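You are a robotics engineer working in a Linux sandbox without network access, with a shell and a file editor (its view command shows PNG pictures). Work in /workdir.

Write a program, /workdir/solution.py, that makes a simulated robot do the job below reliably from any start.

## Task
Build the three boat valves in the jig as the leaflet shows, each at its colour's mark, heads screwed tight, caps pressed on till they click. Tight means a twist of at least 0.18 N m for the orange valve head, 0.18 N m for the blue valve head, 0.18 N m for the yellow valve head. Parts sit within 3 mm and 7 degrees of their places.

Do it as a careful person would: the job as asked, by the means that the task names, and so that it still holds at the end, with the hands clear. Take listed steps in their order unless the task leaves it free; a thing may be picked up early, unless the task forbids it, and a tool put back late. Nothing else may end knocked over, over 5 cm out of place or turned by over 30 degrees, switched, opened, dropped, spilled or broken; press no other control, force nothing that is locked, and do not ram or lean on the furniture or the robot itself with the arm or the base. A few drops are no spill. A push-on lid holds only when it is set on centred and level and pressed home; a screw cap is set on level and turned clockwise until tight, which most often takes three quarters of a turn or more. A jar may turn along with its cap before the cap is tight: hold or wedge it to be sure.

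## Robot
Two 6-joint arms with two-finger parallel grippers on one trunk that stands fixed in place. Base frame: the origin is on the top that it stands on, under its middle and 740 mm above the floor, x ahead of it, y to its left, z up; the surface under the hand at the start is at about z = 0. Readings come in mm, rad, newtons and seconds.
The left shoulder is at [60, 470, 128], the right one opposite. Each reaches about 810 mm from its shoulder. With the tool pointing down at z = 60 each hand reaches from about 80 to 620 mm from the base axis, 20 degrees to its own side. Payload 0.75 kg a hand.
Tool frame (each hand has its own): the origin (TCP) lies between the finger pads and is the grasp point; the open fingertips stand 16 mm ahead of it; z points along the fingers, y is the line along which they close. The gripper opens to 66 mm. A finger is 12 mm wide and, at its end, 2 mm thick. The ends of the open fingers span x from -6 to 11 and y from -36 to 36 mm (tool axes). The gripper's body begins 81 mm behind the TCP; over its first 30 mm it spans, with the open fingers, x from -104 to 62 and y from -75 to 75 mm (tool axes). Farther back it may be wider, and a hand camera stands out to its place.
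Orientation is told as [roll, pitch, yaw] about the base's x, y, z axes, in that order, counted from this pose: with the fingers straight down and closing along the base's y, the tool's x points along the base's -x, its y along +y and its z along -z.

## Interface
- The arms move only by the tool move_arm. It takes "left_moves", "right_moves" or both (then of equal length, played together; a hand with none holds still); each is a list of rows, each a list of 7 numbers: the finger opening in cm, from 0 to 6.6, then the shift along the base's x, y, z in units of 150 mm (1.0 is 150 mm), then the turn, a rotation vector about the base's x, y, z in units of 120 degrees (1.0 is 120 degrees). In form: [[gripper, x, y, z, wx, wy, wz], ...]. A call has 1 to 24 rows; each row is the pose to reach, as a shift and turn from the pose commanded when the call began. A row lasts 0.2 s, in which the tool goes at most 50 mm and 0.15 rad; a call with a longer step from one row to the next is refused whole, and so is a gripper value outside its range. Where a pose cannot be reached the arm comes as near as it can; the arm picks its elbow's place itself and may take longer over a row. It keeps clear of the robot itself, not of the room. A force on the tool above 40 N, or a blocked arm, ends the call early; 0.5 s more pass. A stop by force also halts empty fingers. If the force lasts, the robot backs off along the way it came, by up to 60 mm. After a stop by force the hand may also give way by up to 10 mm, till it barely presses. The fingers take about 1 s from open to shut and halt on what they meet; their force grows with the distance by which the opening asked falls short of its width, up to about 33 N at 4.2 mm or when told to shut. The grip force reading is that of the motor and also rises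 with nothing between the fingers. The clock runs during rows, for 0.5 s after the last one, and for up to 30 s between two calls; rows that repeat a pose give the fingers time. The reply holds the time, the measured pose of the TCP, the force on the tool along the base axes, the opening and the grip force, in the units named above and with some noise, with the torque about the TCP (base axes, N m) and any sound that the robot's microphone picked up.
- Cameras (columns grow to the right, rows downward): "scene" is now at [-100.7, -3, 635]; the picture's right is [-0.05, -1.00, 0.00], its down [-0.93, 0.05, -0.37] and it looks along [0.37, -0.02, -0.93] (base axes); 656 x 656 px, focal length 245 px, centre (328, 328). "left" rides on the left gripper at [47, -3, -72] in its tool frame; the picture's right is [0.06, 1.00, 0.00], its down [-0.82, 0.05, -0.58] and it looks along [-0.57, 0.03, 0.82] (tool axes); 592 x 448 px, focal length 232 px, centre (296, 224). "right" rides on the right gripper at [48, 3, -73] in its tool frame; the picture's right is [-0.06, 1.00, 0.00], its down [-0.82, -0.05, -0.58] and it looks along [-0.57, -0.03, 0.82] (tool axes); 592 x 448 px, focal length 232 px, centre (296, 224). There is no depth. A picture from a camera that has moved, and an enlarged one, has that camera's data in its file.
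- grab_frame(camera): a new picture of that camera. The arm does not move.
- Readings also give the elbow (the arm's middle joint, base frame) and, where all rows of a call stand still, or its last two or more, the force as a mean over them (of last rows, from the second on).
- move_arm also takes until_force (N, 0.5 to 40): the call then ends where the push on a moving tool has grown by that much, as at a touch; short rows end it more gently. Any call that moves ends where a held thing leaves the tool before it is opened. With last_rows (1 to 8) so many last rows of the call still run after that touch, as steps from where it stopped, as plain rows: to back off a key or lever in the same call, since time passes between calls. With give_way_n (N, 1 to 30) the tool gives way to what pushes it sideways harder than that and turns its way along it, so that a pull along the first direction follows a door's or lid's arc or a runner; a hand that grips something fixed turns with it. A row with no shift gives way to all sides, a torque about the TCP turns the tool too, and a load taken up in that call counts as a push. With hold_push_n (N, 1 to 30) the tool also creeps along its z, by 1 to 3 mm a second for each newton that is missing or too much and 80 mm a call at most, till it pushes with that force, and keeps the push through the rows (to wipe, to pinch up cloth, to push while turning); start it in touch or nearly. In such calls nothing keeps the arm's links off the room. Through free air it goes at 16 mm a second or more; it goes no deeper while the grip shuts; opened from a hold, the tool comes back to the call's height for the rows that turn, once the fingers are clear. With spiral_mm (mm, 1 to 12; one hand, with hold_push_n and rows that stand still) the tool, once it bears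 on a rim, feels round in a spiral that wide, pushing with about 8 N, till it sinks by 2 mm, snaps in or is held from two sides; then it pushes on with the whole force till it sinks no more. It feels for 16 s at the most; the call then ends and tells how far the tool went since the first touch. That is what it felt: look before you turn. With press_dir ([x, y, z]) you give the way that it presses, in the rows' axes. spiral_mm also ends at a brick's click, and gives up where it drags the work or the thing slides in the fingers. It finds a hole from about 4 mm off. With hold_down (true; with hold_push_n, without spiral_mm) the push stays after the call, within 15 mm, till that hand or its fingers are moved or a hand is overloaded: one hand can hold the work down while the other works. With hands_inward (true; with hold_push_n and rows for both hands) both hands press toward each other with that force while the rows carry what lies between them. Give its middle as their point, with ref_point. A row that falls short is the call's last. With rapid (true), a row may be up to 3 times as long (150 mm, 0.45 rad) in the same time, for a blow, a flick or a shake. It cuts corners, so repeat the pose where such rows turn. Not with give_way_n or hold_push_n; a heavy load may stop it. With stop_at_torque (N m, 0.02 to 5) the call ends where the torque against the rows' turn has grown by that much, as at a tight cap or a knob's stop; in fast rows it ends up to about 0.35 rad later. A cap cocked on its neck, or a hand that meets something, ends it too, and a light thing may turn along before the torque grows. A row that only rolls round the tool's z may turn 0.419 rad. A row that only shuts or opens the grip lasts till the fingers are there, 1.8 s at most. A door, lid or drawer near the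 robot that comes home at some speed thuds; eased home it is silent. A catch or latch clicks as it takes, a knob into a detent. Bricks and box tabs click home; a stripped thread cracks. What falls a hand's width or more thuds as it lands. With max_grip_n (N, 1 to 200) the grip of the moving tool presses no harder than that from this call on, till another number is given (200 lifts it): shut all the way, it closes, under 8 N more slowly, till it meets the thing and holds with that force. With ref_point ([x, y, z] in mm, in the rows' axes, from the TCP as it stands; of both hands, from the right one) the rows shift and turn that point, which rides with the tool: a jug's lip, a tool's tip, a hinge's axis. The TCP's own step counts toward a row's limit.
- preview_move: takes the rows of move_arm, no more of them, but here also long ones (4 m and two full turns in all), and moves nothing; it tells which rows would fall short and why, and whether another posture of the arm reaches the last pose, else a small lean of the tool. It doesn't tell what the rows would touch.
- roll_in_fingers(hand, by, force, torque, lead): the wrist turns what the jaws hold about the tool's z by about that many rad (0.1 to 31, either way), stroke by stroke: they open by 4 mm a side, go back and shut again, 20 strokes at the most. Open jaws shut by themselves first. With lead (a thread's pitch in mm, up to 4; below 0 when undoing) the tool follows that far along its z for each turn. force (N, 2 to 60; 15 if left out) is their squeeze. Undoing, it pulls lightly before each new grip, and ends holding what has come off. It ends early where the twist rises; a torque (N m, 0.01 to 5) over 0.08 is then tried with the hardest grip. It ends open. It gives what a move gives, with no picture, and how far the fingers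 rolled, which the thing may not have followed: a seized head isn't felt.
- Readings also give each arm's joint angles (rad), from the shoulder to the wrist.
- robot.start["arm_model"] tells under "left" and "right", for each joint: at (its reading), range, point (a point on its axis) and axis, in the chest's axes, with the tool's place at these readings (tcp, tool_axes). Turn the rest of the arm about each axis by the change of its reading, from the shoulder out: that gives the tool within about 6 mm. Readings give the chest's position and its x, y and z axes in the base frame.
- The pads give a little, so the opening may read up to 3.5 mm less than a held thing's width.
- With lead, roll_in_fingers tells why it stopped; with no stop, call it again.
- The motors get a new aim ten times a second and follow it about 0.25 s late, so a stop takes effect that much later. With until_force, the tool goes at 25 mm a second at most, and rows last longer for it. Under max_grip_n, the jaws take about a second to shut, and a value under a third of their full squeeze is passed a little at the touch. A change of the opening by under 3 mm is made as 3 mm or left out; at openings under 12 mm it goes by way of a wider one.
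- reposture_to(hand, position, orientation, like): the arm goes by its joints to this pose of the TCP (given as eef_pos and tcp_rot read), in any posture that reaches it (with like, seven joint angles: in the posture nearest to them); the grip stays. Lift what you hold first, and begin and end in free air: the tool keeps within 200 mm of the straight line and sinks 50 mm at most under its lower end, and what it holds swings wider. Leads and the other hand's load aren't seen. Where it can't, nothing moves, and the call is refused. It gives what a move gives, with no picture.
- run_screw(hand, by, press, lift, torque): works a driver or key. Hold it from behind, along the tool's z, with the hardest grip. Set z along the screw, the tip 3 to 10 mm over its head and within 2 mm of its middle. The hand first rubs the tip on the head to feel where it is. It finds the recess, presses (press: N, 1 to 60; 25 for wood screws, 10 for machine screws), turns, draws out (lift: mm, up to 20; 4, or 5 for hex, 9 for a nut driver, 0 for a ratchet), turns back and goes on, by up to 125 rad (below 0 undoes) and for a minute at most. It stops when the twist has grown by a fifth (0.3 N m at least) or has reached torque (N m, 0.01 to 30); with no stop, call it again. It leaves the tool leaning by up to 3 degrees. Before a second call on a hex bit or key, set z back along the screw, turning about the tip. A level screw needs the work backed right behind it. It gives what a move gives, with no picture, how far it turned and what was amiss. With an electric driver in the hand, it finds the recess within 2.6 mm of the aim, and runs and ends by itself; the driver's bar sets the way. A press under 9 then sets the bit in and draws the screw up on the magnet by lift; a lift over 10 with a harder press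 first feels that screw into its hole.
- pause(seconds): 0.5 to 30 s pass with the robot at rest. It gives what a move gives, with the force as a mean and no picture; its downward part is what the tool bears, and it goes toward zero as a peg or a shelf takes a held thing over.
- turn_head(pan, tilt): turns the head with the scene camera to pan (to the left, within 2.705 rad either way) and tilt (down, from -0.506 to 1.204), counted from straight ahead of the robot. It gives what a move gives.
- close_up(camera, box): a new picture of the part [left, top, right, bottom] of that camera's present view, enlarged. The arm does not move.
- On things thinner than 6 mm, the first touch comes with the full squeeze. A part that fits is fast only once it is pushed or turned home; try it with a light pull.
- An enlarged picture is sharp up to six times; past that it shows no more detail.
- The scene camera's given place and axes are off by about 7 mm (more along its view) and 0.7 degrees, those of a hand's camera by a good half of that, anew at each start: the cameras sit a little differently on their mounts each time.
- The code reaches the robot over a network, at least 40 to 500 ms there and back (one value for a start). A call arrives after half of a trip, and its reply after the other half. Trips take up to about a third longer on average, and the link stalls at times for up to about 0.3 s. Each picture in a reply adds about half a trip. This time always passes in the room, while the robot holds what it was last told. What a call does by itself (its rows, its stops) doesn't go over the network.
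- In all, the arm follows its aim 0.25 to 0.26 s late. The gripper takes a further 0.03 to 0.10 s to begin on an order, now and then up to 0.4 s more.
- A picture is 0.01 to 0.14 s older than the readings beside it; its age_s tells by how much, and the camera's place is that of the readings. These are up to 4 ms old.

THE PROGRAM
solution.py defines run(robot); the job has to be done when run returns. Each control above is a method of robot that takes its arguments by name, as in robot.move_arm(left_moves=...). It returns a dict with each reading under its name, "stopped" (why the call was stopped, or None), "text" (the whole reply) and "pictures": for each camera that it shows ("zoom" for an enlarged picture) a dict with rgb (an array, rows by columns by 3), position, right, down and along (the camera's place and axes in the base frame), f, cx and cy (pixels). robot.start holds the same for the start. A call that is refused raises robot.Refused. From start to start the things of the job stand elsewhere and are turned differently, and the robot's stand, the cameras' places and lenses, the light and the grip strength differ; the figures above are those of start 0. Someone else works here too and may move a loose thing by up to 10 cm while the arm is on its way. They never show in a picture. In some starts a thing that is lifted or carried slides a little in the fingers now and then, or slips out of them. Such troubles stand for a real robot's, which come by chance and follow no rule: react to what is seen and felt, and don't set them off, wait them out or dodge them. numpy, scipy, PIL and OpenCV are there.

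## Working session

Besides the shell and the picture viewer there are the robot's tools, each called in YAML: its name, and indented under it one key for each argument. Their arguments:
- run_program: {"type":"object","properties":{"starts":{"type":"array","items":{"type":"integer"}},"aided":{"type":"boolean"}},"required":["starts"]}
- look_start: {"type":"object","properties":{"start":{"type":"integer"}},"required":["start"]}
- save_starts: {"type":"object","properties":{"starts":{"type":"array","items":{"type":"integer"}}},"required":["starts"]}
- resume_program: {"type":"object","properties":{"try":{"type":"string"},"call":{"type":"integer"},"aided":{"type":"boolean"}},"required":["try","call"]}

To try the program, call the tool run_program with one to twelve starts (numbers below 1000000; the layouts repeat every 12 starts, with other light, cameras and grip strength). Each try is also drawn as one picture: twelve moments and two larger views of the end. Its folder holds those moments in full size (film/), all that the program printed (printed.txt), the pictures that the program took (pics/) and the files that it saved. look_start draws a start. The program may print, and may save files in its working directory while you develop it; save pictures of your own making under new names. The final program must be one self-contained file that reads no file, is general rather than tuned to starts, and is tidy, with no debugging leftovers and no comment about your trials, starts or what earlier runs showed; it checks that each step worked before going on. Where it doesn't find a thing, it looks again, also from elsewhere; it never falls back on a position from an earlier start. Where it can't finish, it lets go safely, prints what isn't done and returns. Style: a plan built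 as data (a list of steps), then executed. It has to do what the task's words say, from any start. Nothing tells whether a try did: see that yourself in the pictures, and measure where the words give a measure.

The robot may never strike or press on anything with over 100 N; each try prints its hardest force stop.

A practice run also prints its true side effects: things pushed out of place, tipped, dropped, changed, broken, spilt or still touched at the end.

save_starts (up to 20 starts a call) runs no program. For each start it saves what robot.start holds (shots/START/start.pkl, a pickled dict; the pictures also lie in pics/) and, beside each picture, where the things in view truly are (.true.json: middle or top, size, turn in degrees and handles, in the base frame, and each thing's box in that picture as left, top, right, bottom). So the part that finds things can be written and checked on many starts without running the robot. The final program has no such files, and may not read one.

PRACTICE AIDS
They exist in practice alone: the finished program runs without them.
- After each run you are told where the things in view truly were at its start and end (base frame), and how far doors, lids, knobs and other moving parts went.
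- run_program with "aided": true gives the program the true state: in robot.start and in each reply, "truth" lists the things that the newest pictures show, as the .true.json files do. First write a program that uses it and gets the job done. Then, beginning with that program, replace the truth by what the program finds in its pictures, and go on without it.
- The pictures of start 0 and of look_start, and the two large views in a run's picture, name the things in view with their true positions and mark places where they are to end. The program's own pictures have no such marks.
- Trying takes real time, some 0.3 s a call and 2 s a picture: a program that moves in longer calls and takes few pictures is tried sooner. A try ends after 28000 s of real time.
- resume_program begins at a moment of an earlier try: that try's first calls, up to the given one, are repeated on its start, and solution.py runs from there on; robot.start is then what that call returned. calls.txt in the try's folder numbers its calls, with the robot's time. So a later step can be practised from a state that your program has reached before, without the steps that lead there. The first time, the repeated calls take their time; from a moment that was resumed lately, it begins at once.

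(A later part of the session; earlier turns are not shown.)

```bash
cd /workdir && ls && wc -l src/*.py && cat mk.sh && cat exp_full.py && cat src/z_dev.py
```

```text
an1.py
an10.py
an11.py
an12.py
an13.py
an2.py
an3.py
an4.py
an5.py
an6.py
an7.py
an8.py
an9.py
crop.py
devlib.py
ed.py
exp.py
exp_full.py
jigposes.pkl
kin.py
mk.sh
mont.py
off.py
old
pics
pr.sh
replay.py
runs
sh.py
shots
solution.py
src
start0
t_col.py
t_creep.py
t_rect.py
t_seal.py
t_tips.py
t_top.py
t_vis.py
  166 src/a_geom.py
  363 src/b_vision.py
  209 src/c_arm.py
  144 src/d_room.py
  173 src/e_look.py
  469 src/f_work.py
  101 src/z_dev.py
 1625 total
# usage: mk.sh [exp file] [checkpoint]
cat src/[a-f]_*.py src/z_dev.py ${1:-exp.py} > solution.py
if [ -n "$2" ]; then echo "CK='$(base64 -w0 $2)'" >> solution.py; fi
python3 -c "import ast;ast.parse(open('solution.py').read())"
def run(robot):
    import builtins
    robot = Logged(robot); t0 = time.time()
    try:
        if 'CK' in globals(): B = restore(robot)
        else: B = DEV['B'] = Builder(robot); B.prepare(); show_state(B)
        failed = set()
        for step in PLAN:
            built = B.room.built[step.colour]
            if step.colour in failed or step.kind in [p.kind for p in built]: continue
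            note('=====', step.kind, step.colour)
            if not B.carry_out(step): failed.add(step.colour); print('FAILED', step)
        for arm in B.arms: B.park(arm)
    except Exception: print(traceback.format_exc())
    dump()
    builtins.print('\n'.join([l for l in OUT if not l.startswith(('[', 'left', 'right', 'scene', 'leaflet', 'loose'))][-12:]), 'real %.0f' % (time.time() - t0))


# ---- development wrapper
import pickle, time, traceback
from PIL import Image
np.set_printoptions(precision=2, suppress=True, linewidth=190)
LOG = []; DEV = {'n': 0, 'k': 0}
class Logged:
    def __init__(s, robot):
        s.r = robot; s.start = robot.start; s.Refused = robot.Refused; s.truth = robot.start.get('truth'); s.last = robot.start; DEV['robot'] = s
    def __getattr__(s, name):
        def call(**kw):
            r = getattr(s.r, name)(**kw); DEV['n'] += 1
            if r.get('truth'): s.truth = r['truth']
            if 'time' in r: s.last = r
            for p in r.get('pictures', {}).values(): DEV['pic'] = p
            LOG.append(dict(n=DEV['n'], call=name, args=kw, reply={k: v for k, v in r.items() if k != 'pictures'}))
            if r.get('stopped'): note('STOPPED', r['stopped'])
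            if 'time' in r:
                rest = r['text'].split('head pan, tilt:')[-1].split('\n')[1:]
                if rest: note('TEXT', rest)
            return r
        return call
def dump():
    if 'CK' not in globals(): pickle.dump(DEV['robot'].start, open('start.pkl', 'wb'))
    pickle.dump(LOG, open('log.pkl', 'wb')); pickle.dump(SHOTS, open('shots.pkl', 'wb'))
OUT = []
def print(*a):
    OUT.append(' '.join(str(x) for x in a)); open('notes.txt', 'a').write(OUT[-1] + '\n')
def note(*a):
    a = [x * [1, 1, 1, 1 / DEG, 1 / DEG, 1 / DEG] if isinstance(x, np.ndarray) and x.shape == (6,) else x for x in a]
    print('[%d]' % DEV['n'], *a)
def trace(tag, shot, fit, pieces=None):
    DEV['k'] += 1
    extra = ''
    T = DEV['robot'].truth
    if T and pieces is not None:
        T = T['things'] if isinstance(T, dict) else T
        w = tag.split(); c = [t for t in T if t['name'].split()[0] == w[-2:][0] and t['name'].split()[-1] == w[-1]]
        if c:
            m = carry(fit.pose, (0, 0, HEIGHT[w[-1]] / 2)); t = min(c, key=lambda t: np.linalg.norm(t['centre'] - m))
            extra = 'TRUE %s yaw %s tilt %s err %s' % (t['centre'], t['yaw'], t.get('tilt'), m - t['centre'])
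    note('#%d' % DEV['k'], tag, 'sup %.2f n %d' % (fit.support, fit.count), fit.pose[:3, 3], 'yaw %.1f tilt %.1f' % (yaw_of(fit.pose) / DEG, tilt_of(fit.pose) / DEG), extra)
    im = np.clip(shot.rgb * (0.6 + 0.4 * shot.clear[..., None]), 0, 255).astype(np.uint8)
    try:
        e = finger_edges(66) if tag == 'fingers' else shot.edges(pieces or jig_pieces(DEV['B'].room.pocket_of), fit.pose)
        for p in shot.project(e.points, fit.pose):
            if abs(p).max() < 3000: cv2.circle(im, (int(p[0] * 16 - 8), int(p[1] * 16 - 8)), 12, (255, 0, 255), -1, cv2.LINE_AA, 4)
    except Exception as x: print('trace', x)
    Image.fromarray(im).save('t%03d.jpg' % DEV['k'], quality=88)
def show_state(B):
    for a in B.arms: print(a.side, 'offsets', a.offsets / DEG, 'mount', a.mount_error * [1, 1, 1, 57.3, 57.3, 57.3], 'play', a.play * 1000)
    print('scene', B.calibration.scene_error * [1, 1, 1, 57.3, 57.3, 57.3], 'jig', B.calibration.jig_place * [1, 1, 1, 57.3])
    print('leaflet', None if B.room.leaflet is None else (B.room.leaflet[:2, 3], round(yaw_of(B.room.leaflet) / DEG, 1)), 'rail', B.room.rail)
    print('loose', [(str(p), np.round(p.pose[:2, 3]).tolist()) for p in B.room.loose])

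def checkpoint(B):
    d = dict(arms=[{k: v for k, v in a.__dict__.items() if k not in ('robot', 'part', 'reply')} for a in B.arms],
             parts=[a.part and a.part.__dict__ for a in B.arms], state=B.calibration.state, root=B.calibration.root,
             loose=[p.__dict__ for p in B.room.loose], built={c: [p.__dict__ for p in v] for c, v in B.room.built.items()},
             room={k: getattr(B.room, k) for k in ('pocket_of', 'leaflet', 'rail', 'misses')}, balance=B.balance, n=DEV['n'], k=DEV['k'],
             last={k: v for k, v in DEV['robot'].last.items() if k != 'pictures'},
             over=dict(camera=B.overview.camera, focal=B.overview.focal, centre=B.overview.centre, size=B.overview.size))
    pickle.dump(d, open('ck_%d.pkl' % DEV['n'], 'wb'))
def restore(robot):
    import base64
    d = pickle.loads(base64.b64decode(CK)); B = Builder.__new__(Builder); B.robot = robot; B.arms = []
    def part(p):
        o = Part.__new__(Part); o.score = 1; o.seated = p['kind'] != 'seal' or p['pose'][2, 3] < 35; o.__dict__.update(p); return o
    for a, p in zip(d['arms'], d['parts']):
        A = Arm.__new__(Arm); A.__dict__.update(a); A.clicked = False; A.clockwise = -np.sign(A.axes[5, 2]); A.robot = robot; A.part = p and part(p); A.reply = d['last']; B.arms.append(A)
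    B.calibration = Calibration(B.arms); B.calibration.state[:] = d['state']; B.calibration.root = d['root']
    B.room = Room(B.arms, B.calibration); B.room.__dict__.update(d['room']); B.room.loose = [part(p) for p in d['loose']]
    B.room.built = {c: [part(p) for p in v] for c, v in d['built'].items()}; B.balance = d['balance']
    B.overview = Shot.__new__(Shot); B.overview.__dict__.update(d['over']); DEV.update(n=d['n'], k=d['k'], B=B); robot.last = d['last']
    return B
def tr(kind, near):
    c = [t for t in DEV['robot'].truth if t['name'].endswith(kind)]
    if not c: return None
    t = min(c, key=lambda t: np.linalg.norm(np.array(t['centre'][:2]) - near[:2])); return t['centre'], t['tilt'], t['yaw'], t['foot_top_z']
def force(arm):
    return arm.reading('mean force') if arm.side + '_mean force' in arm.reply else arm.reading('contact_force')
def stack(near):
    if not DEV['robot'].truth: return ''
    return [(t['name'].split()[-1], t['centre'], t['yaw'], t['tilt']) for t in DEV['robot'].truth if np.hypot(*(np.array(t['centre'][:2]) - near[:2])) < 30]
def history(first, side, near, kinds):
    for e in LOG:
        r = e['reply']
        if e['n'] > first and r.get('truth') and side + '_eef_pos' in r:
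            print(e['n'], r[side + '_eef_pos'], r[side + '_grip_width'], r[side + '_grip_force'], r[side + '_contact_force'], r.get('heard') or '',
                  [(t['name'].split()[-1], t['centre'], t['tilt']) for t in r['truth'] if t['name'].split()[-1] in kinds and np.hypot(*(np.array(t['centre'][:2]) - near[:2])) < 30])
SHOTS = []
_hand_shot = Observer.hand_shot
def hand_shot_logged(self, arm, *a, **k):
    shot = _hand_shot(self, arm, *a, **k); p = DEV['pic']
    SHOTS.append(dict(n=DEV['n'], k=DEV['k'], png=cv2.imencode('.png', np.asarray(p['rgb'], np.uint8))[1], pic={k: p[k] for k in ('f', 'cx', 'cy')}, camera=shot.camera.copy(),
                      balance=shot.balance, tool=arm.tool, width=arm.width, side=arm.side, truth=DEV['robot'].truth, jig=self.calibration.jig, pocket_of=dict(self.room.pocket_of),
                      part=arm.part and dict(arm.part.__dict__), held=arm.held.copy(), loose=[dict(p.__dict__) for p in self.room.loose],
                      built={c: [dict(p.__dict__) for p in v] for c, v in self.room.built.items()}))
    return shot
Observer.hand_shot = hand_shot_logged
```

```bash
cd /workdir && cat src/a_geom.py src/b_vision.py
```

```text
"""Builds three boat valves in their jig: bases, poppets, seals, heads, caps.

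Lengths are in mm, angles in rad, forces in N. A pose is a 4x4 matrix in the base frame.
A part's own frame has its origin under its middle and z along its axis.
"""
from collections import namedtuple

import cv2
import numpy as np
from scipy.optimize import least_squares
from scipy.spatial.transform import Rotation

DEG = np.pi / 180


class Trouble(Exception):
    """A step did not work; it may be tried again."""


class Stopped(Trouble):
    """The robot ended a move early."""


# ------------------------------------------------------------------ poses

def turn(vector):
    return cv2.Rodrigues(np.array(vector, float))[0]


def turn_of(matrix):
    return Rotation.from_matrix(matrix).as_rotvec()


def frame(place=(0, 0, 0), axes=None):
    pose = np.eye(4)
    pose[:3, 3] = place
    if axes is not None:
        pose[:3, :3] = axes
    return pose


def upright(x, y, z=0.0, yaw=0.0):
    return frame((x, y, z), turn((0, 0, yaw)))


def nudge(change):
    """The pose made of a shift and a rotation vector."""
    return frame(change[:3], turn(change[3:]))


def change_of(pose):
    return np.r_[pose[:3, 3], turn_of(pose[:3, :3])]


def inverse(pose):
    return frame(-pose[:3, :3].T @ pose[:3, 3], pose[:3, :3].T)


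def carry(pose, points):
    return np.asarray(points, float) @ pose[:3, :3].T + pose[:3, 3]


def lifted(pose, height):
    return frame((0, 0, height)) @ pose


def on_table(pose):
    return upright(*pose[:2, 3], 0, yaw_of(pose))


def yaw_of(pose):
    return np.arctan2(-pose[0, 1], pose[1, 1])


def tilt_of(pose):
    return np.arccos(np.clip(pose[2, 2], -1, 1))


def wrap(angle, period=2 * np.pi):
    return (angle + period / 2) % period - period / 2


def apart(one, other):
    """Level distance between two poses."""
    return float(np.linalg.norm(one[:2, 3] - other[:2, 3]))


POINT_DOWN = frame(axes=np.diag([-1.0, 1.0, -1.0]))


# ------------------------------------------------------------------ shapes of the parts and the jig

def circle(radius, z, flat=np.inf):
    angle = np.linspace(0, 2 * np.pi, 72, endpoint=False)
    return np.c_[np.clip(radius * np.cos(angle), -flat, flat), radius * np.sin(angle), np.full(72, float(z))]


def circles(*profile):
    return [circle(*ring) for ring in profile]


def rectangle(x, y, half_x, half_y, z):
    corners = np.array([(1, -1), (1, 1), (-1, 1), (-1, -1), (1, -1)]) * (half_x, half_y) + (x, y)
    sides = [np.linspace(a, b, 18, endpoint=False) for a, b in zip(corners, corners[1:])]
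    return np.c_[np.vstack(sides), np.full(72, float(z))]


# A convex piece of a thing, given by loops of points. Its holes are seen where all their loops
# overlap, its creases on the side that faces the camera. Pieces are listed from the bottom up.
Piece = namedtuple("Piece", "loops holes creases", defaults=((), ()))

SHAPES = {
    "base": [Piece(circles((33, 0, 27), (33, 5, 27))),
             Piece(circles((22, 6.5), (22, 18)), creases=circles((22, 18))),
             Piece(circles((17.4, 26), (17.4, 32.9), (16.3, 34)), holes=[circles((14.3, 34), (13, 32.6))])],
    "poppet": [Piece(circles((12, 0), (12, 3.4))),
               Piece(circles((6, 4.3), (6, 24.5), (4.5, 26)))],
    "seal": [Piece(circles((23.5, 0), (23.5, 6.5), (22.3, 8)),
                   holes=[circles((19.7, 8), (18.5, 6.8), (18.5, 1), (19.6, 0))])],
    "head": [Piece(circles((24, 0), (24, 14.6), (22.8, 16))),
             Piece(circles((12.6, 16), (12.6, 26.5), (11.3, 28)), holes=[circles((8, 28))])],
    "cap": [Piece(circles((17.5, 0), (17.5, 14.4), (16.1, 16)), creases=circles((17.5, 14.4)))],
}
RADIUS = {kind: max(np.hypot(*loop[:, :2].T).max() for piece in shape for loop in piece.loops)
          for kind, shape in SHAPES.items()}
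HEIGHT = {kind: shape[-1].loops[-1][0, 2] for kind, shape in SHAPES.items()}
NECK_TOP = HEIGHT["base"]

# Heights of a part's underside over the pocket's floor: where it first meets the jig or the valve,
# where it rests when it is set on, and where it ends.
ENTRY = {"base": 7.0, "poppet": 34.0, "seal": 34.0, "head": 34.0, "cap": 54.0}
REST = {"base": 0.0, "poppet": 20.0, "seal": 32.0, "head": 32.0, "cap": 43.0}
SEAT = {"base": 0.0, "poppet": 20.0, "seal": 18.0, "head": 26.0, "cap": 42.0}

COLOURS = ("orange", "blue", "yellow")
JIG_HALF = np.array([53.0, 147.0])
JIG_FLOOR, JIG_TOP, JIG_BEVEL = 13.0, 20.0, 1.8
POCKET_PITCH, POCKET_HALF = 95.0, np.array([33.5, 27.5])
MARK_X, MARK_HALF = -43.3, (6.5, 25.0)
PLUMB_HEIGHTS = (JIG_FLOOR, JIG_TOP - JIG_BEVEL)


def jig_pieces(pocket_of):
    """The jig's frame with its pockets, and the coloured marks, as (piece, colour) pairs."""
    pockets = [[rectangle(0, y, *POCKET_HALF, z) for z in PLUMB_HEIGHTS]
               + [rectangle(0, y, *(POCKET_HALF + JIG_BEVEL), JIG_TOP)] for y in pocket_of.values()]
    block = [rectangle(0, 0, *JIG_HALF, z) for z in PLUMB_HEIGHTS]
    block.append(rectangle(0, 0, *(JIG_HALF - JIG_BEVEL), JIG_TOP))
    marks = [(Piece([rectangle(MARK_X, y, *MARK_HALF, JIG_TOP)]), colour) for colour, y in pocket_of.items()]
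    return [(Piece(block, holes=pockets), "dark")] + marks


def part_pieces(kind, colour, pose=np.eye(4)):
    """A part at a pose, as (piece, colour) pairs."""
    def moved(loops):
        return [carry(pose, loop) for loop in loops]
    return [(Piece(moved(piece.loops), [moved(hole) for hole in piece.holes], moved(piece.creases)), colour)
            for piece in SHAPES[kind]]


# One finger in the tool frame, y counted from its inner face: the two corners of its tip,
# and the ways that its edges run back from them.
TIP_FRONT, TIP_BACK = np.array([7.8, 0.0, 16.7]), np.array([-1.6, -0.2, 16.3])
TIP_THICK = np.array([0.0, 2.35, 0.0])
EDGE_FRONT, EDGE_BACK = np.array([0.21, 0.408, -1.0]), np.array([-0.373, 0.106, -1.0])
TIP_AHEAD = 16.5


# ------------------------------------------------------------------ seeing

TABLE_TINT = np.array([0.79, 1.0, 0.91])
HUES = {"orange": (2, 36), "yellow": (38, 72), "blue": (200, 250)}

# Points on a thing's visible edges in its own frame, the way each edge runs (with the thing
# on its left in the picture), and the colour that the thing has there.
Edges = namedtuple("Edges", "points ways colours")
Fit = namedtuple("Fit", "pose support count weight")


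def fill(mask, outline, value):
    cv2.fillPoly(mask, [np.round((outline - 0.5) * 16).astype(np.int32)], value, shift=4)


def hull_of(pixels):
    return cv2.convexHull(pixels.astype(np.float32), clockwise=True, returnPoints=False)[:, 0]


def depth_inside(outline, pixels):
    """How far the pixels lie inside a convex outline; negative outside."""
    way = np.roll(outline, -1, 0) - outline
    inward = np.c_[way[:, 1], -way[:, 0]] / np.maximum(np.linalg.norm(way, axis=1), 1e-9)[:, None]
    return (pixels @ inward.T - (outline * inward).sum(1)).min(1)


class Shot:
    """One picture, the pose of its camera, and what can be measured in it."""

    def __init__(self, picture, camera_now, balance=None):
        self.camera_now, self.camera = camera_now, camera_now()
        self.focal, self.centre = picture["f"], np.array([picture["cx"], picture["cy"]])
        self.rgb = cv2.GaussianBlur(np.asarray(picture["rgb"], np.float32), (0, 0), 0.8)
        self.size = np.array(self.rgb.shape[1::-1])
        self.clear = np.ones(self.rgb.shape[:2], np.uint8)
        table = self.table_colour()
        self.balance = TABLE_TINT * table[1] / table if balance is None else balance
        self.masks = self.colour_masks(table[1])

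    def table_colour(self):
        """The usual colour of the greener part of what lies where the table is."""
        pixels = np.mgrid[2:self.size[0]:6, 2:self.size[1]:6].reshape(2, -1).T
        places, colours = self.on_level(pixels, 0), self.rgb[pixels[:, 1], pixels[:, 0]]
        red, green, blue = colours.T
        lead = (2 * green - red - blue) / (green + 30)
        likely = (np.abs(places[:, :2] - (280, 0)) < (380, 650)).all(1) & (green > 50)
        likely &= (blue > 0.65 * green) & (blue < 1.15 * green) & (red < 1.1 * green)
        if likely.sum() < 20:
            return TABLE_TINT * max(np.median(green), 50)
        return np.median(colours[likely & (lead >= 0.7 * np.quantile(lead[likely], 0.9))], axis=0)

    def colour_masks(self, usual):
        """What has which colour; light and dark are judged against the table nearby."""
        rgb = self.rgb * self.balance.astype(np.float32)
        hue, strength, value = np.moveaxis(cv2.cvtColor(rgb, cv2.COLOR_RGB2HSV), 2, 0)
        greenness = (rgb[..., 1] - rgb[..., 0]) / (rgb[..., 1] + 10)
        table = (greenness > 0.11) & (hue > 100) & (hue < 195) & (value > 0.4 * usual)
        light, share = (cv2.GaussianBlur(np.float32(image[::8, ::8]), (0, 0), 6) for image in (value * table, table))
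        level = cv2.resize(np.float32((light + 0.02 * usual) / (share + 0.02)), tuple(self.size))
        masks = {name: (hue > low) & (hue < high) & (strength > 0.5) & (value > 0.14 * level)
                 for name, (low, high) in HUES.items()}
        tinted = np.any(list(masks.values()), axis=0)
        masks["table"] = table & (value > 0.55 * level)
        masks["white"] = (greenness < 0.11) & (strength < 0.25) & (value > 0.62 * level)
        masks["black"] = (value < 0.45 * level) & ~tinted
        masks["dark"] = (value < 0.62 * level) & ~tinted & ~masks["table"]
        return {name: mask.astype(np.float32) for name, mask in masks.items()}

    def project(self, points, pose=np.eye(4)):
        local = carry(inverse(self.camera) @ pose, points)
        return self.centre + self.focal * local[..., :2] / np.maximum(local[..., 2:], 1.0)

    def on_level(self, pixels, z):
        """Where the rays through these pixels meet the level plane at height z."""
        flat = (np.asarray(pixels, float) - self.centre) / self.focal
        rays = np.concatenate([flat, np.ones(flat.shape[:-1] + (1,))], -1) @ self.camera[:3, :3].T
        return self.camera[:3, 3] + rays * (z - self.camera[2, 3]) / np.minimum(rays[..., 2:], -1e-3)

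    def scale_at(self, point):
        """Pixels per mm at a point."""
        return self.focal / max(carry(inverse(self.camera), point)[2], 1.0)

    @staticmethod
    def sample(image, pixels):
        grid = (np.atleast_3d(pixels) if pixels.ndim == 3 else pixels[None]).astype(np.float32) - 0.5
        values = cv2.remap(image, grid, None, cv2.INTER_LINEAR, borderMode=cv2.BORDER_CONSTANT)
        return values if pixels.ndim == 3 else values[0]

    def block(self, outline):
        """Marks a part of the picture as hidden."""
        fill(self.clear, np.clip(outline, -5000, 5000), 0)

    def hide(self, parts):
        for part in parts:
            if carry(inverse(self.camera), part.pose[:3, 3])[2] > 50:
                for piece, _ in part.pieces:
                    self.block(self.outline(piece, part.pose))

    def outline(self, piece, pose):
        pixels = self.project(np.vstack(piece.loops), pose)
        return pixels[hull_of(pixels)]

    def silhouette(self, pieces, pose, corner, size, see_through=False):
        mask = np.zeros(size[::-1], np.uint8)
        for piece, _ in pieces:
            fill(mask, self.outline(piece, pose) - corner, 1)
        if see_through:
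            points = self.trace_hole(pieces[0][0].holes[0], pose)[0]
            pixels = self.project(points, pose)
            if len(pixels) > 2:
                fill(mask, pixels[hull_of(pixels)] - corner, 0)
        return mask

    def trace(self, points, pose):
        """Evenly spread points and ways along the outline of some points."""
        pixels = self.project(points, pose)
        order = hull_of(pixels)
        order = np.r_[order, order[0]]
        lengths = np.minimum(np.linalg.norm(np.diff(pixels[order], axis=0), axis=1), 150)
        run = np.r_[0, np.cumsum(lengths)]
        marks = np.linspace(0, run[-1], int(np.clip(run[-1] / 4, 12, 160)), endpoint=False)
        side = np.searchsorted(run, marks, side="right") - 1
        ways = np.diff(points[order], axis=0)[side]
        return points[order][side] + ways * ((marks - run[side]) / lengths[side])[:, None], ways

    def trace_hole(self, loops, pose):
        outlines = [pixels[hull_of(pixels)] for pixels in (self.project(loop, pose) for loop in loops)]
        points, ways = (np.vstack(rows) for rows in zip(*(self.trace(loop, pose) for loop in loops)))
        pixels = self.project(points, pose)
        rim = np.all([depth_inside(outline, pixels) > -0.05 for outline in outlines], axis=0)
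        return points[rim], -ways[rim]

    def edges(self, pieces, pose):
        """The edges of a thing that no higher piece of it hides."""
        eye = carry(inverse(pose), self.camera[:3, 3])
        outlines = [self.outline(piece, pose) for piece, _ in pieces]
        found = []
        for index, (piece, colour) in enumerate(pieces):
            lines = [self.trace(np.vstack(piece.loops), pose)] + [self.trace_hole(hole, pose) for hole in piece.holes]
            for loop in piece.creases:
                points, ways = self.trace(loop, pose)
                front = depth_inside(outlines[index], self.project(points, pose)) > 4
                front &= ((points - loop.mean(0)) * (eye - points))[:, :2].sum(1) > 0
                lines.append((points[front], ways[front]))
            points, ways = (np.vstack(rows) for rows in zip(*lines))
            pixels = self.project(points, pose)
            seen = np.ones(len(points), bool)
            for outline in outlines[index + 1:]:
                seen &= depth_inside(outline, pixels) < -2.5
            if colour is not None:
                found.append((points[seen], ways[seen], np.full(seen.sum(), colour, dtype="U8")))
        return Edges(*(np.concatenate(rows) for rows in zip(*found)))

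    def search(self, edges, pose, reach):
        """Looks across each edge for the picture's edge. Returns those in view, their normals,
        the pixels found, and whether one was found."""
        pixels = self.project(edges.points, pose)
        ways = edges.ways / np.linalg.norm(edges.ways, axis=1)[:, None]
        along = self.project(edges.points + 0.05 * ways, pose) - pixels
        out = np.c_[-along[:, 1], along[:, 0]] / np.maximum(np.linalg.norm(along, axis=1), 1e-9)[:, None]
        steps = np.arange(-reach - 2.5, reach + 2.51, 0.5)
        lines = pixels[:, None] + out[:, None] * steps[:, None]
        clear = self.sample(cv2.erode(self.clear, np.ones((5, 5), np.uint8), borderValue=0), lines) > 0
        colours = self.sample(self.rgb, lines)
        own = np.zeros(clear.shape, np.float32)
        for name in np.unique(edges.colours):
            own[edges.colours == name] = self.sample(self.masks[name], lines[edges.colours == name])
        slope = np.linalg.norm(colours[:, 6:-4] - colours[:, 4:-6], axis=2)
        steps, rows = steps[5:-5], np.arange(len(pixels))
        leaving = np.clip(own[:, :-10] - own[:, 10:], 0, 1)
        peak = (slope >= np.roll(slope, 1, 1)) & (slope >= np.roll(slope, -1, 1)) & clear[:, 5:-5] & (slope > 5)
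        peak[:, [0, -1]] = False
        score = np.sqrt(slope) * peak * np.maximum(own[:, :-10], own[:, 1:-9]) * (1 + leaving)
        best = np.clip((score * np.exp(-0.5 * (steps / reach) ** 2)).argmax(1), 1, len(steps) - 2)
        before, top, after = (slope[rows, best + k] for k in (-1, 0, 1))
        offset = steps[best] + 0.25 * (before - after) / np.minimum(before - 2 * top + after, -1e-6)
        in_view = clear[:, clear.shape[1] // 2]
        return in_view, out, pixels + out * offset[:, None], in_view & (score[rows, best] > 1)

    def fit(self, thing, guess, doubt, reaches=(10, 6, 3, 2), start=None):
        """Fits a thing (its pieces or its edges) to the picture. doubt is how far its pose may be
        from the guess: three shifts and three turns in its own axes."""
        pose = guess if start is None else start
        prior = np.diag(1 / np.asarray(doubt, float) ** 2)
        weight, support, count = np.zeros((6, 6)), 0.0, 0
        for reach in reaches:
            edges = thing if isinstance(thing, Edges) else self.edges(thing, pose)
            if len(edges.points) < 8:
                break
            in_view, out, pixels, found = self.search(edges, pose, reach)
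            count = int(in_view.sum())
            if found.sum() < 8:
                return Fit(pose, 0.0, count, np.zeros((6, 6)))
            points, out, pixels = edges.points[found], out[found], pixels[found]
            for _ in range(5):
                relative = inverse(self.camera) @ pose
                local = carry(relative, points)
                miss = ((self.project(points, pose) - pixels) * out).sum(1)
                pull = np.c_[out, -(out * local[:, :2]).sum(1) / local[:, 2]] * (self.focal / local[:, 2:])
                pull = pull @ relative[:3, :3]
                slopes = np.c_[pull, np.cross(points, pull)]
                trust = 1 / (1 + (miss / (0.25 * reach)) ** 2) / max(1.0, 0.3 * reach) ** 2
                weight = slopes.T @ (slopes * trust[:, None])
                drift = change_of(inverse(guess) @ pose)
                pose = pose @ nudge(-np.linalg.solve(weight + prior, slopes.T @ (trust * miss) + prior @ drift))
            support = float((np.abs(miss) < 1.0).sum() / max(count, 1))
        return Fit(pose, support, count, weight)

    def match(self, kind, colour, pose, span):
        """Slides a part's silhouette over the picture by up to span pixels. Returns how well it
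        covers its colour at best (up to 1), and the pose for that."""
        pieces = part_pieces(kind, colour)
        pixels = np.vstack([self.outline(piece, pose) for piece, _ in pieces])
        rim = max(2, int(round(3.5 * self.scale_at(pose[:3, 3]))))
        corner = np.floor(pixels.min(0)).astype(int) - rim - 1
        size = np.ceil(pixels.max(0)).astype(int) + rim + 1 - corner
        if size.max() > 500:
            return 0.0, pose
        inside = self.silhouette(pieces, pose, corner, size, see_through=kind == "seal")
        around = cv2.dilate(inside, cv2.getStructuringElement(cv2.MORPH_ELLIPSE, (2 * rim + 1,) * 2)) - inside
        move = np.float32([[1, 0, span - corner[0]], [0, 1, span - corner[1]]])
        clear, own = (cv2.warpAffine(image, move, tuple(size + 2 * span), flags=cv2.INTER_NEAREST)
                      for image in (self.clear.astype(np.float32), self.masks[colour] * self.clear))

        def share(image, region):
            return cv2.matchTemplate(image, region.astype(np.float32), cv2.TM_CCORR) / max(region.sum(), 1)
        seen = share(clear, inside)
        score = share(own, inside) / np.maximum(seen, 0.6) - share(own, around) / np.maximum(share(clear, around), 0.3)
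        _, best, _, spot = cv2.minMaxLoc(score)
        middle = carry(pose, (0, 0, HEIGHT[kind] / 2))
        shift = self.on_level(self.project(middle) + spot - span, middle[2]) - middle
        return best, frame(shift) @ pose

    def blobs(self, colour):
        """Middle pixel, area and size of each patch of a colour."""
        mask = cv2.morphologyEx((self.masks[colour] * self.clear).astype(np.uint8), cv2.MORPH_OPEN, np.ones((2, 2)))
        _, _, boxes, middles = cv2.connectedComponentsWithStats(mask)
        return [(middle + 0.5, box[4], max(box[2:4])) for box, middle in zip(boxes[1:], middles[1:])]

    def table_share(self, place, radius):
        """How much of a ring round a place shows the table."""
        pixels = self.project(circle(radius, 0) + (*place, 0))
        clear = self.sample(self.clear, pixels) > 0
        return self.sample(self.masks["table"], pixels)[clear].sum() / max(clear.sum(), 12)

    def standing_parts(self, kinds, colour, wanted):
        """Parts of one colour that stand on the table where wanted(place) allows,
        as (score, kind, pose), the best first."""
        found = []
        for middle, area, size in self.blobs(colour):
            place = self.on_level(middle, HEIGHT[kinds[0]] / 3)
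            scale = self.scale_at(place)
            if not wanted(place[:2]) or not 180 < area / scale ** 2 < 12000 or size / scale > 220:
                continue
            for kind in kinds:
                span = int(max(size / 2 - 0.5 * RADIUS[kind] * scale, 6 * scale)) + 2
                _, pose = self.match(kind, colour, upright(*place[:2]), span)
                yaws = np.arange(0, 180, 15) * DEG if kind == "base" else [0.0]
                score, pose = max((self.match(kind, colour, upright(*pose[:2, 3], 0, yaw), int(5 * scale) + 2)
                                   for yaw in yaws), key=lambda result: result[0])
                if score > 0.55 and self.table_share(pose[:2, 3], RADIUS[kind] + 14) > 0.4:
                    found.append((score, kind, pose))
        return distinct(found)


def distinct(found):
    """The best of those finds that claim the same spot."""
    kept = []
    for score, kind, pose in sorted(found, key=lambda find: -find[0]):
        if all(apart(pose, other) > 0.7 * (RADIUS[kind] + RADIUS[name]) for _, name, other in kept):
            kept.append((score, kind, pose))
    return kept


def camera_of(picture):
    axes = np.c_[picture["right"], picture["down"], picture["along"]]
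    return frame(picture["position"], Rotation.from_matrix(axes).as_matrix())


def finger_edges(opening):
    """The edges round both fingertips, in the tool frame."""
    back = np.linspace(4, 30, 12)[:, None]
    points = np.vstack([TIP_FRONT + TIP_THICK + back * EDGE_FRONT,
                        TIP_FRONT + np.linspace(0.2, 0.8, 8)[:, None] * (TIP_BACK - TIP_FRONT),
                        TIP_BACK + back * EDGE_BACK]) + (0, opening / 2, 0)
    ways = np.repeat([-EDGE_FRONT, TIP_BACK - TIP_FRONT, EDGE_BACK], (12, 8, 12), axis=0)
    mirror = np.array([1, -1, 1])
    return Edges(np.vstack([points, points * mirror]), np.vstack([ways, -ways * mirror]), np.full(64, "black"))


def finger_outlines(opening):
    """Loops in the tool frame that cover the two fingers as the hand's camera sees them."""
    knuckle = TIP_FRONT + TIP_THICK + 48 * EDGE_FRONT
    heel = TIP_BACK + 100 * EDGE_BACK
    loop = np.array([TIP_BACK, TIP_FRONT, TIP_FRONT + TIP_THICK, knuckle, knuckle + (2, 150, 0),
                     heel + (0, 150, 0), heel]) + (0, opening / 2, 0)
    return loop, loop * (1, -1, 1)


def marks_in(shot):
    """A first pose of the jig, and where each colour's pocket lies along it, from its three marks."""
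    spots = {}
    for colour in COLOURS:
        mask = (shot.masks[colour] * shot.clear).astype(np.uint8)
        spots[colour] = []
        for contour in cv2.findContours(mask, cv2.RETR_EXTERNAL, cv2.CHAIN_APPROX_SIMPLE)[0]:
            middle, sides, _ = cv2.minAreaRect(shot.on_level(contour[:, 0] + 0.5, JIG_TOP)[:, :2].astype(np.float32))
            if 35 < max(sides) < 62 and 5 < min(sides) < 21:
                spots[colour].append(np.array(middle))
    rows = [(a, b, c) for a in spots[COLOURS[0]] for b in spots[COLOURS[1]] for c in spots[COLOURS[2]]]
    for row in rows:
        middle = np.mean(row, axis=0)
        way = max(row, key=lambda spot: np.linalg.norm(spot - middle)) - middle
        poses = [upright(*middle, 0, np.arctan2(-way[0], way[1]) + half) @ frame((-MARK_X, 0, 0))
                 for half in (0, np.pi)]
        pose = max(poses, key=lambda pose: shot.sample(shot.masks["dark"], shot.project(
            rectangle(-MARK_X, 0, 3, 130, JIG_TOP), pose)).mean())
        local = carry(inverse(pose), np.c_[row, np.zeros(3)])
        slots = np.round(local[:, 1] / POCKET_PITCH) * POCKET_PITCH
        if len(set(slots)) == 3 and np.abs(local[:, :2] - np.c_[np.full(3, MARK_X), slots]).max() < 10:
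            return pose, dict(zip(COLOURS, slots))
    return None


def table_ends(shot):
    """The middle of the leaflet's foot, as a pose whose x points behind it (or None),
    and the x at which the table's back rail stands."""
    x, y = np.meshgrid(np.arange(300, 900, 3.0), np.arange(-600, 600, 5.0))
    pixels = shot.project(np.stack([x, y, 0 * x], -1))
    table, white = (shot.sample(shot.masks[name], pixels) for name in ("table", "white"))
    table = cv2.blur(table, (5, 1)) > 0.6
    ends = np.where(table.any(1), x.shape[1] - table[:, ::-1].argmax(1), 0).clip(0, x.shape[1] - 8)
    rows = np.arange(len(ends))
    points = np.c_[x[rows, ends], y[:, 0]]
    pale = np.mean([white[rows, ends + k] for k in range(2, 8)], axis=0) > 0.4
    foot, best = points[pale & (ends > 0)], []
    for slope in np.arange(-0.4, 0.4, 0.01):
        depth = foot[:, 0] - slope * foot[:, 1]
        best = max([best] + [foot[np.abs(depth - level) < 5] for level in depth[::8]], key=len)
    rail = np.quantile(points[:, 0], 0.8) - 10
    if len(best) < 30:
        return None, rail
    slope, depth = np.polyfit(best[:, 1], best[:, 0], 1)
    middle = np.quantile(best[:, 1], (0.03, 0.97)).mean()
    return upright(depth + slope * middle, middle, 0, -np.arctan(slope)), rail


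def jig_near(shot, guess, pocket_of):
    """The jig's rough pose, where the camera may look up to 9 degrees off."""
    patches = {colour: rectangle(MARK_X, y, 3, 21, JIG_TOP)[::4] for colour, y in pocket_of.items()}
    patches["white"] = np.vstack([rectangle(0, y, 24, 19, JIG_FLOOR)[::4] for y in pocket_of.values()])
    patches["dark"] = rectangle(0, 0, 44, 140, JIG_TOP)
    patches["table"] = rectangle(0, 0, *(JIG_HALF + 12), 0)
    swings = np.arange(-0.16, 0.161, 0.0125)
    relative = inverse(shot.camera) @ guess
    poses = [shot.camera @ frame(axes=turn((a, b, 0))) @ relative for a in swings for b in swings]
    score = 0
    for colour, points in patches.items():
        pixels = np.array([shot.project(points, pose) for pose in poses])
        score = score + shot.sample((shot.masks[colour] - 0.4) * shot.clear, pixels).sum(1)
    return poses[np.argmax(score)]
```

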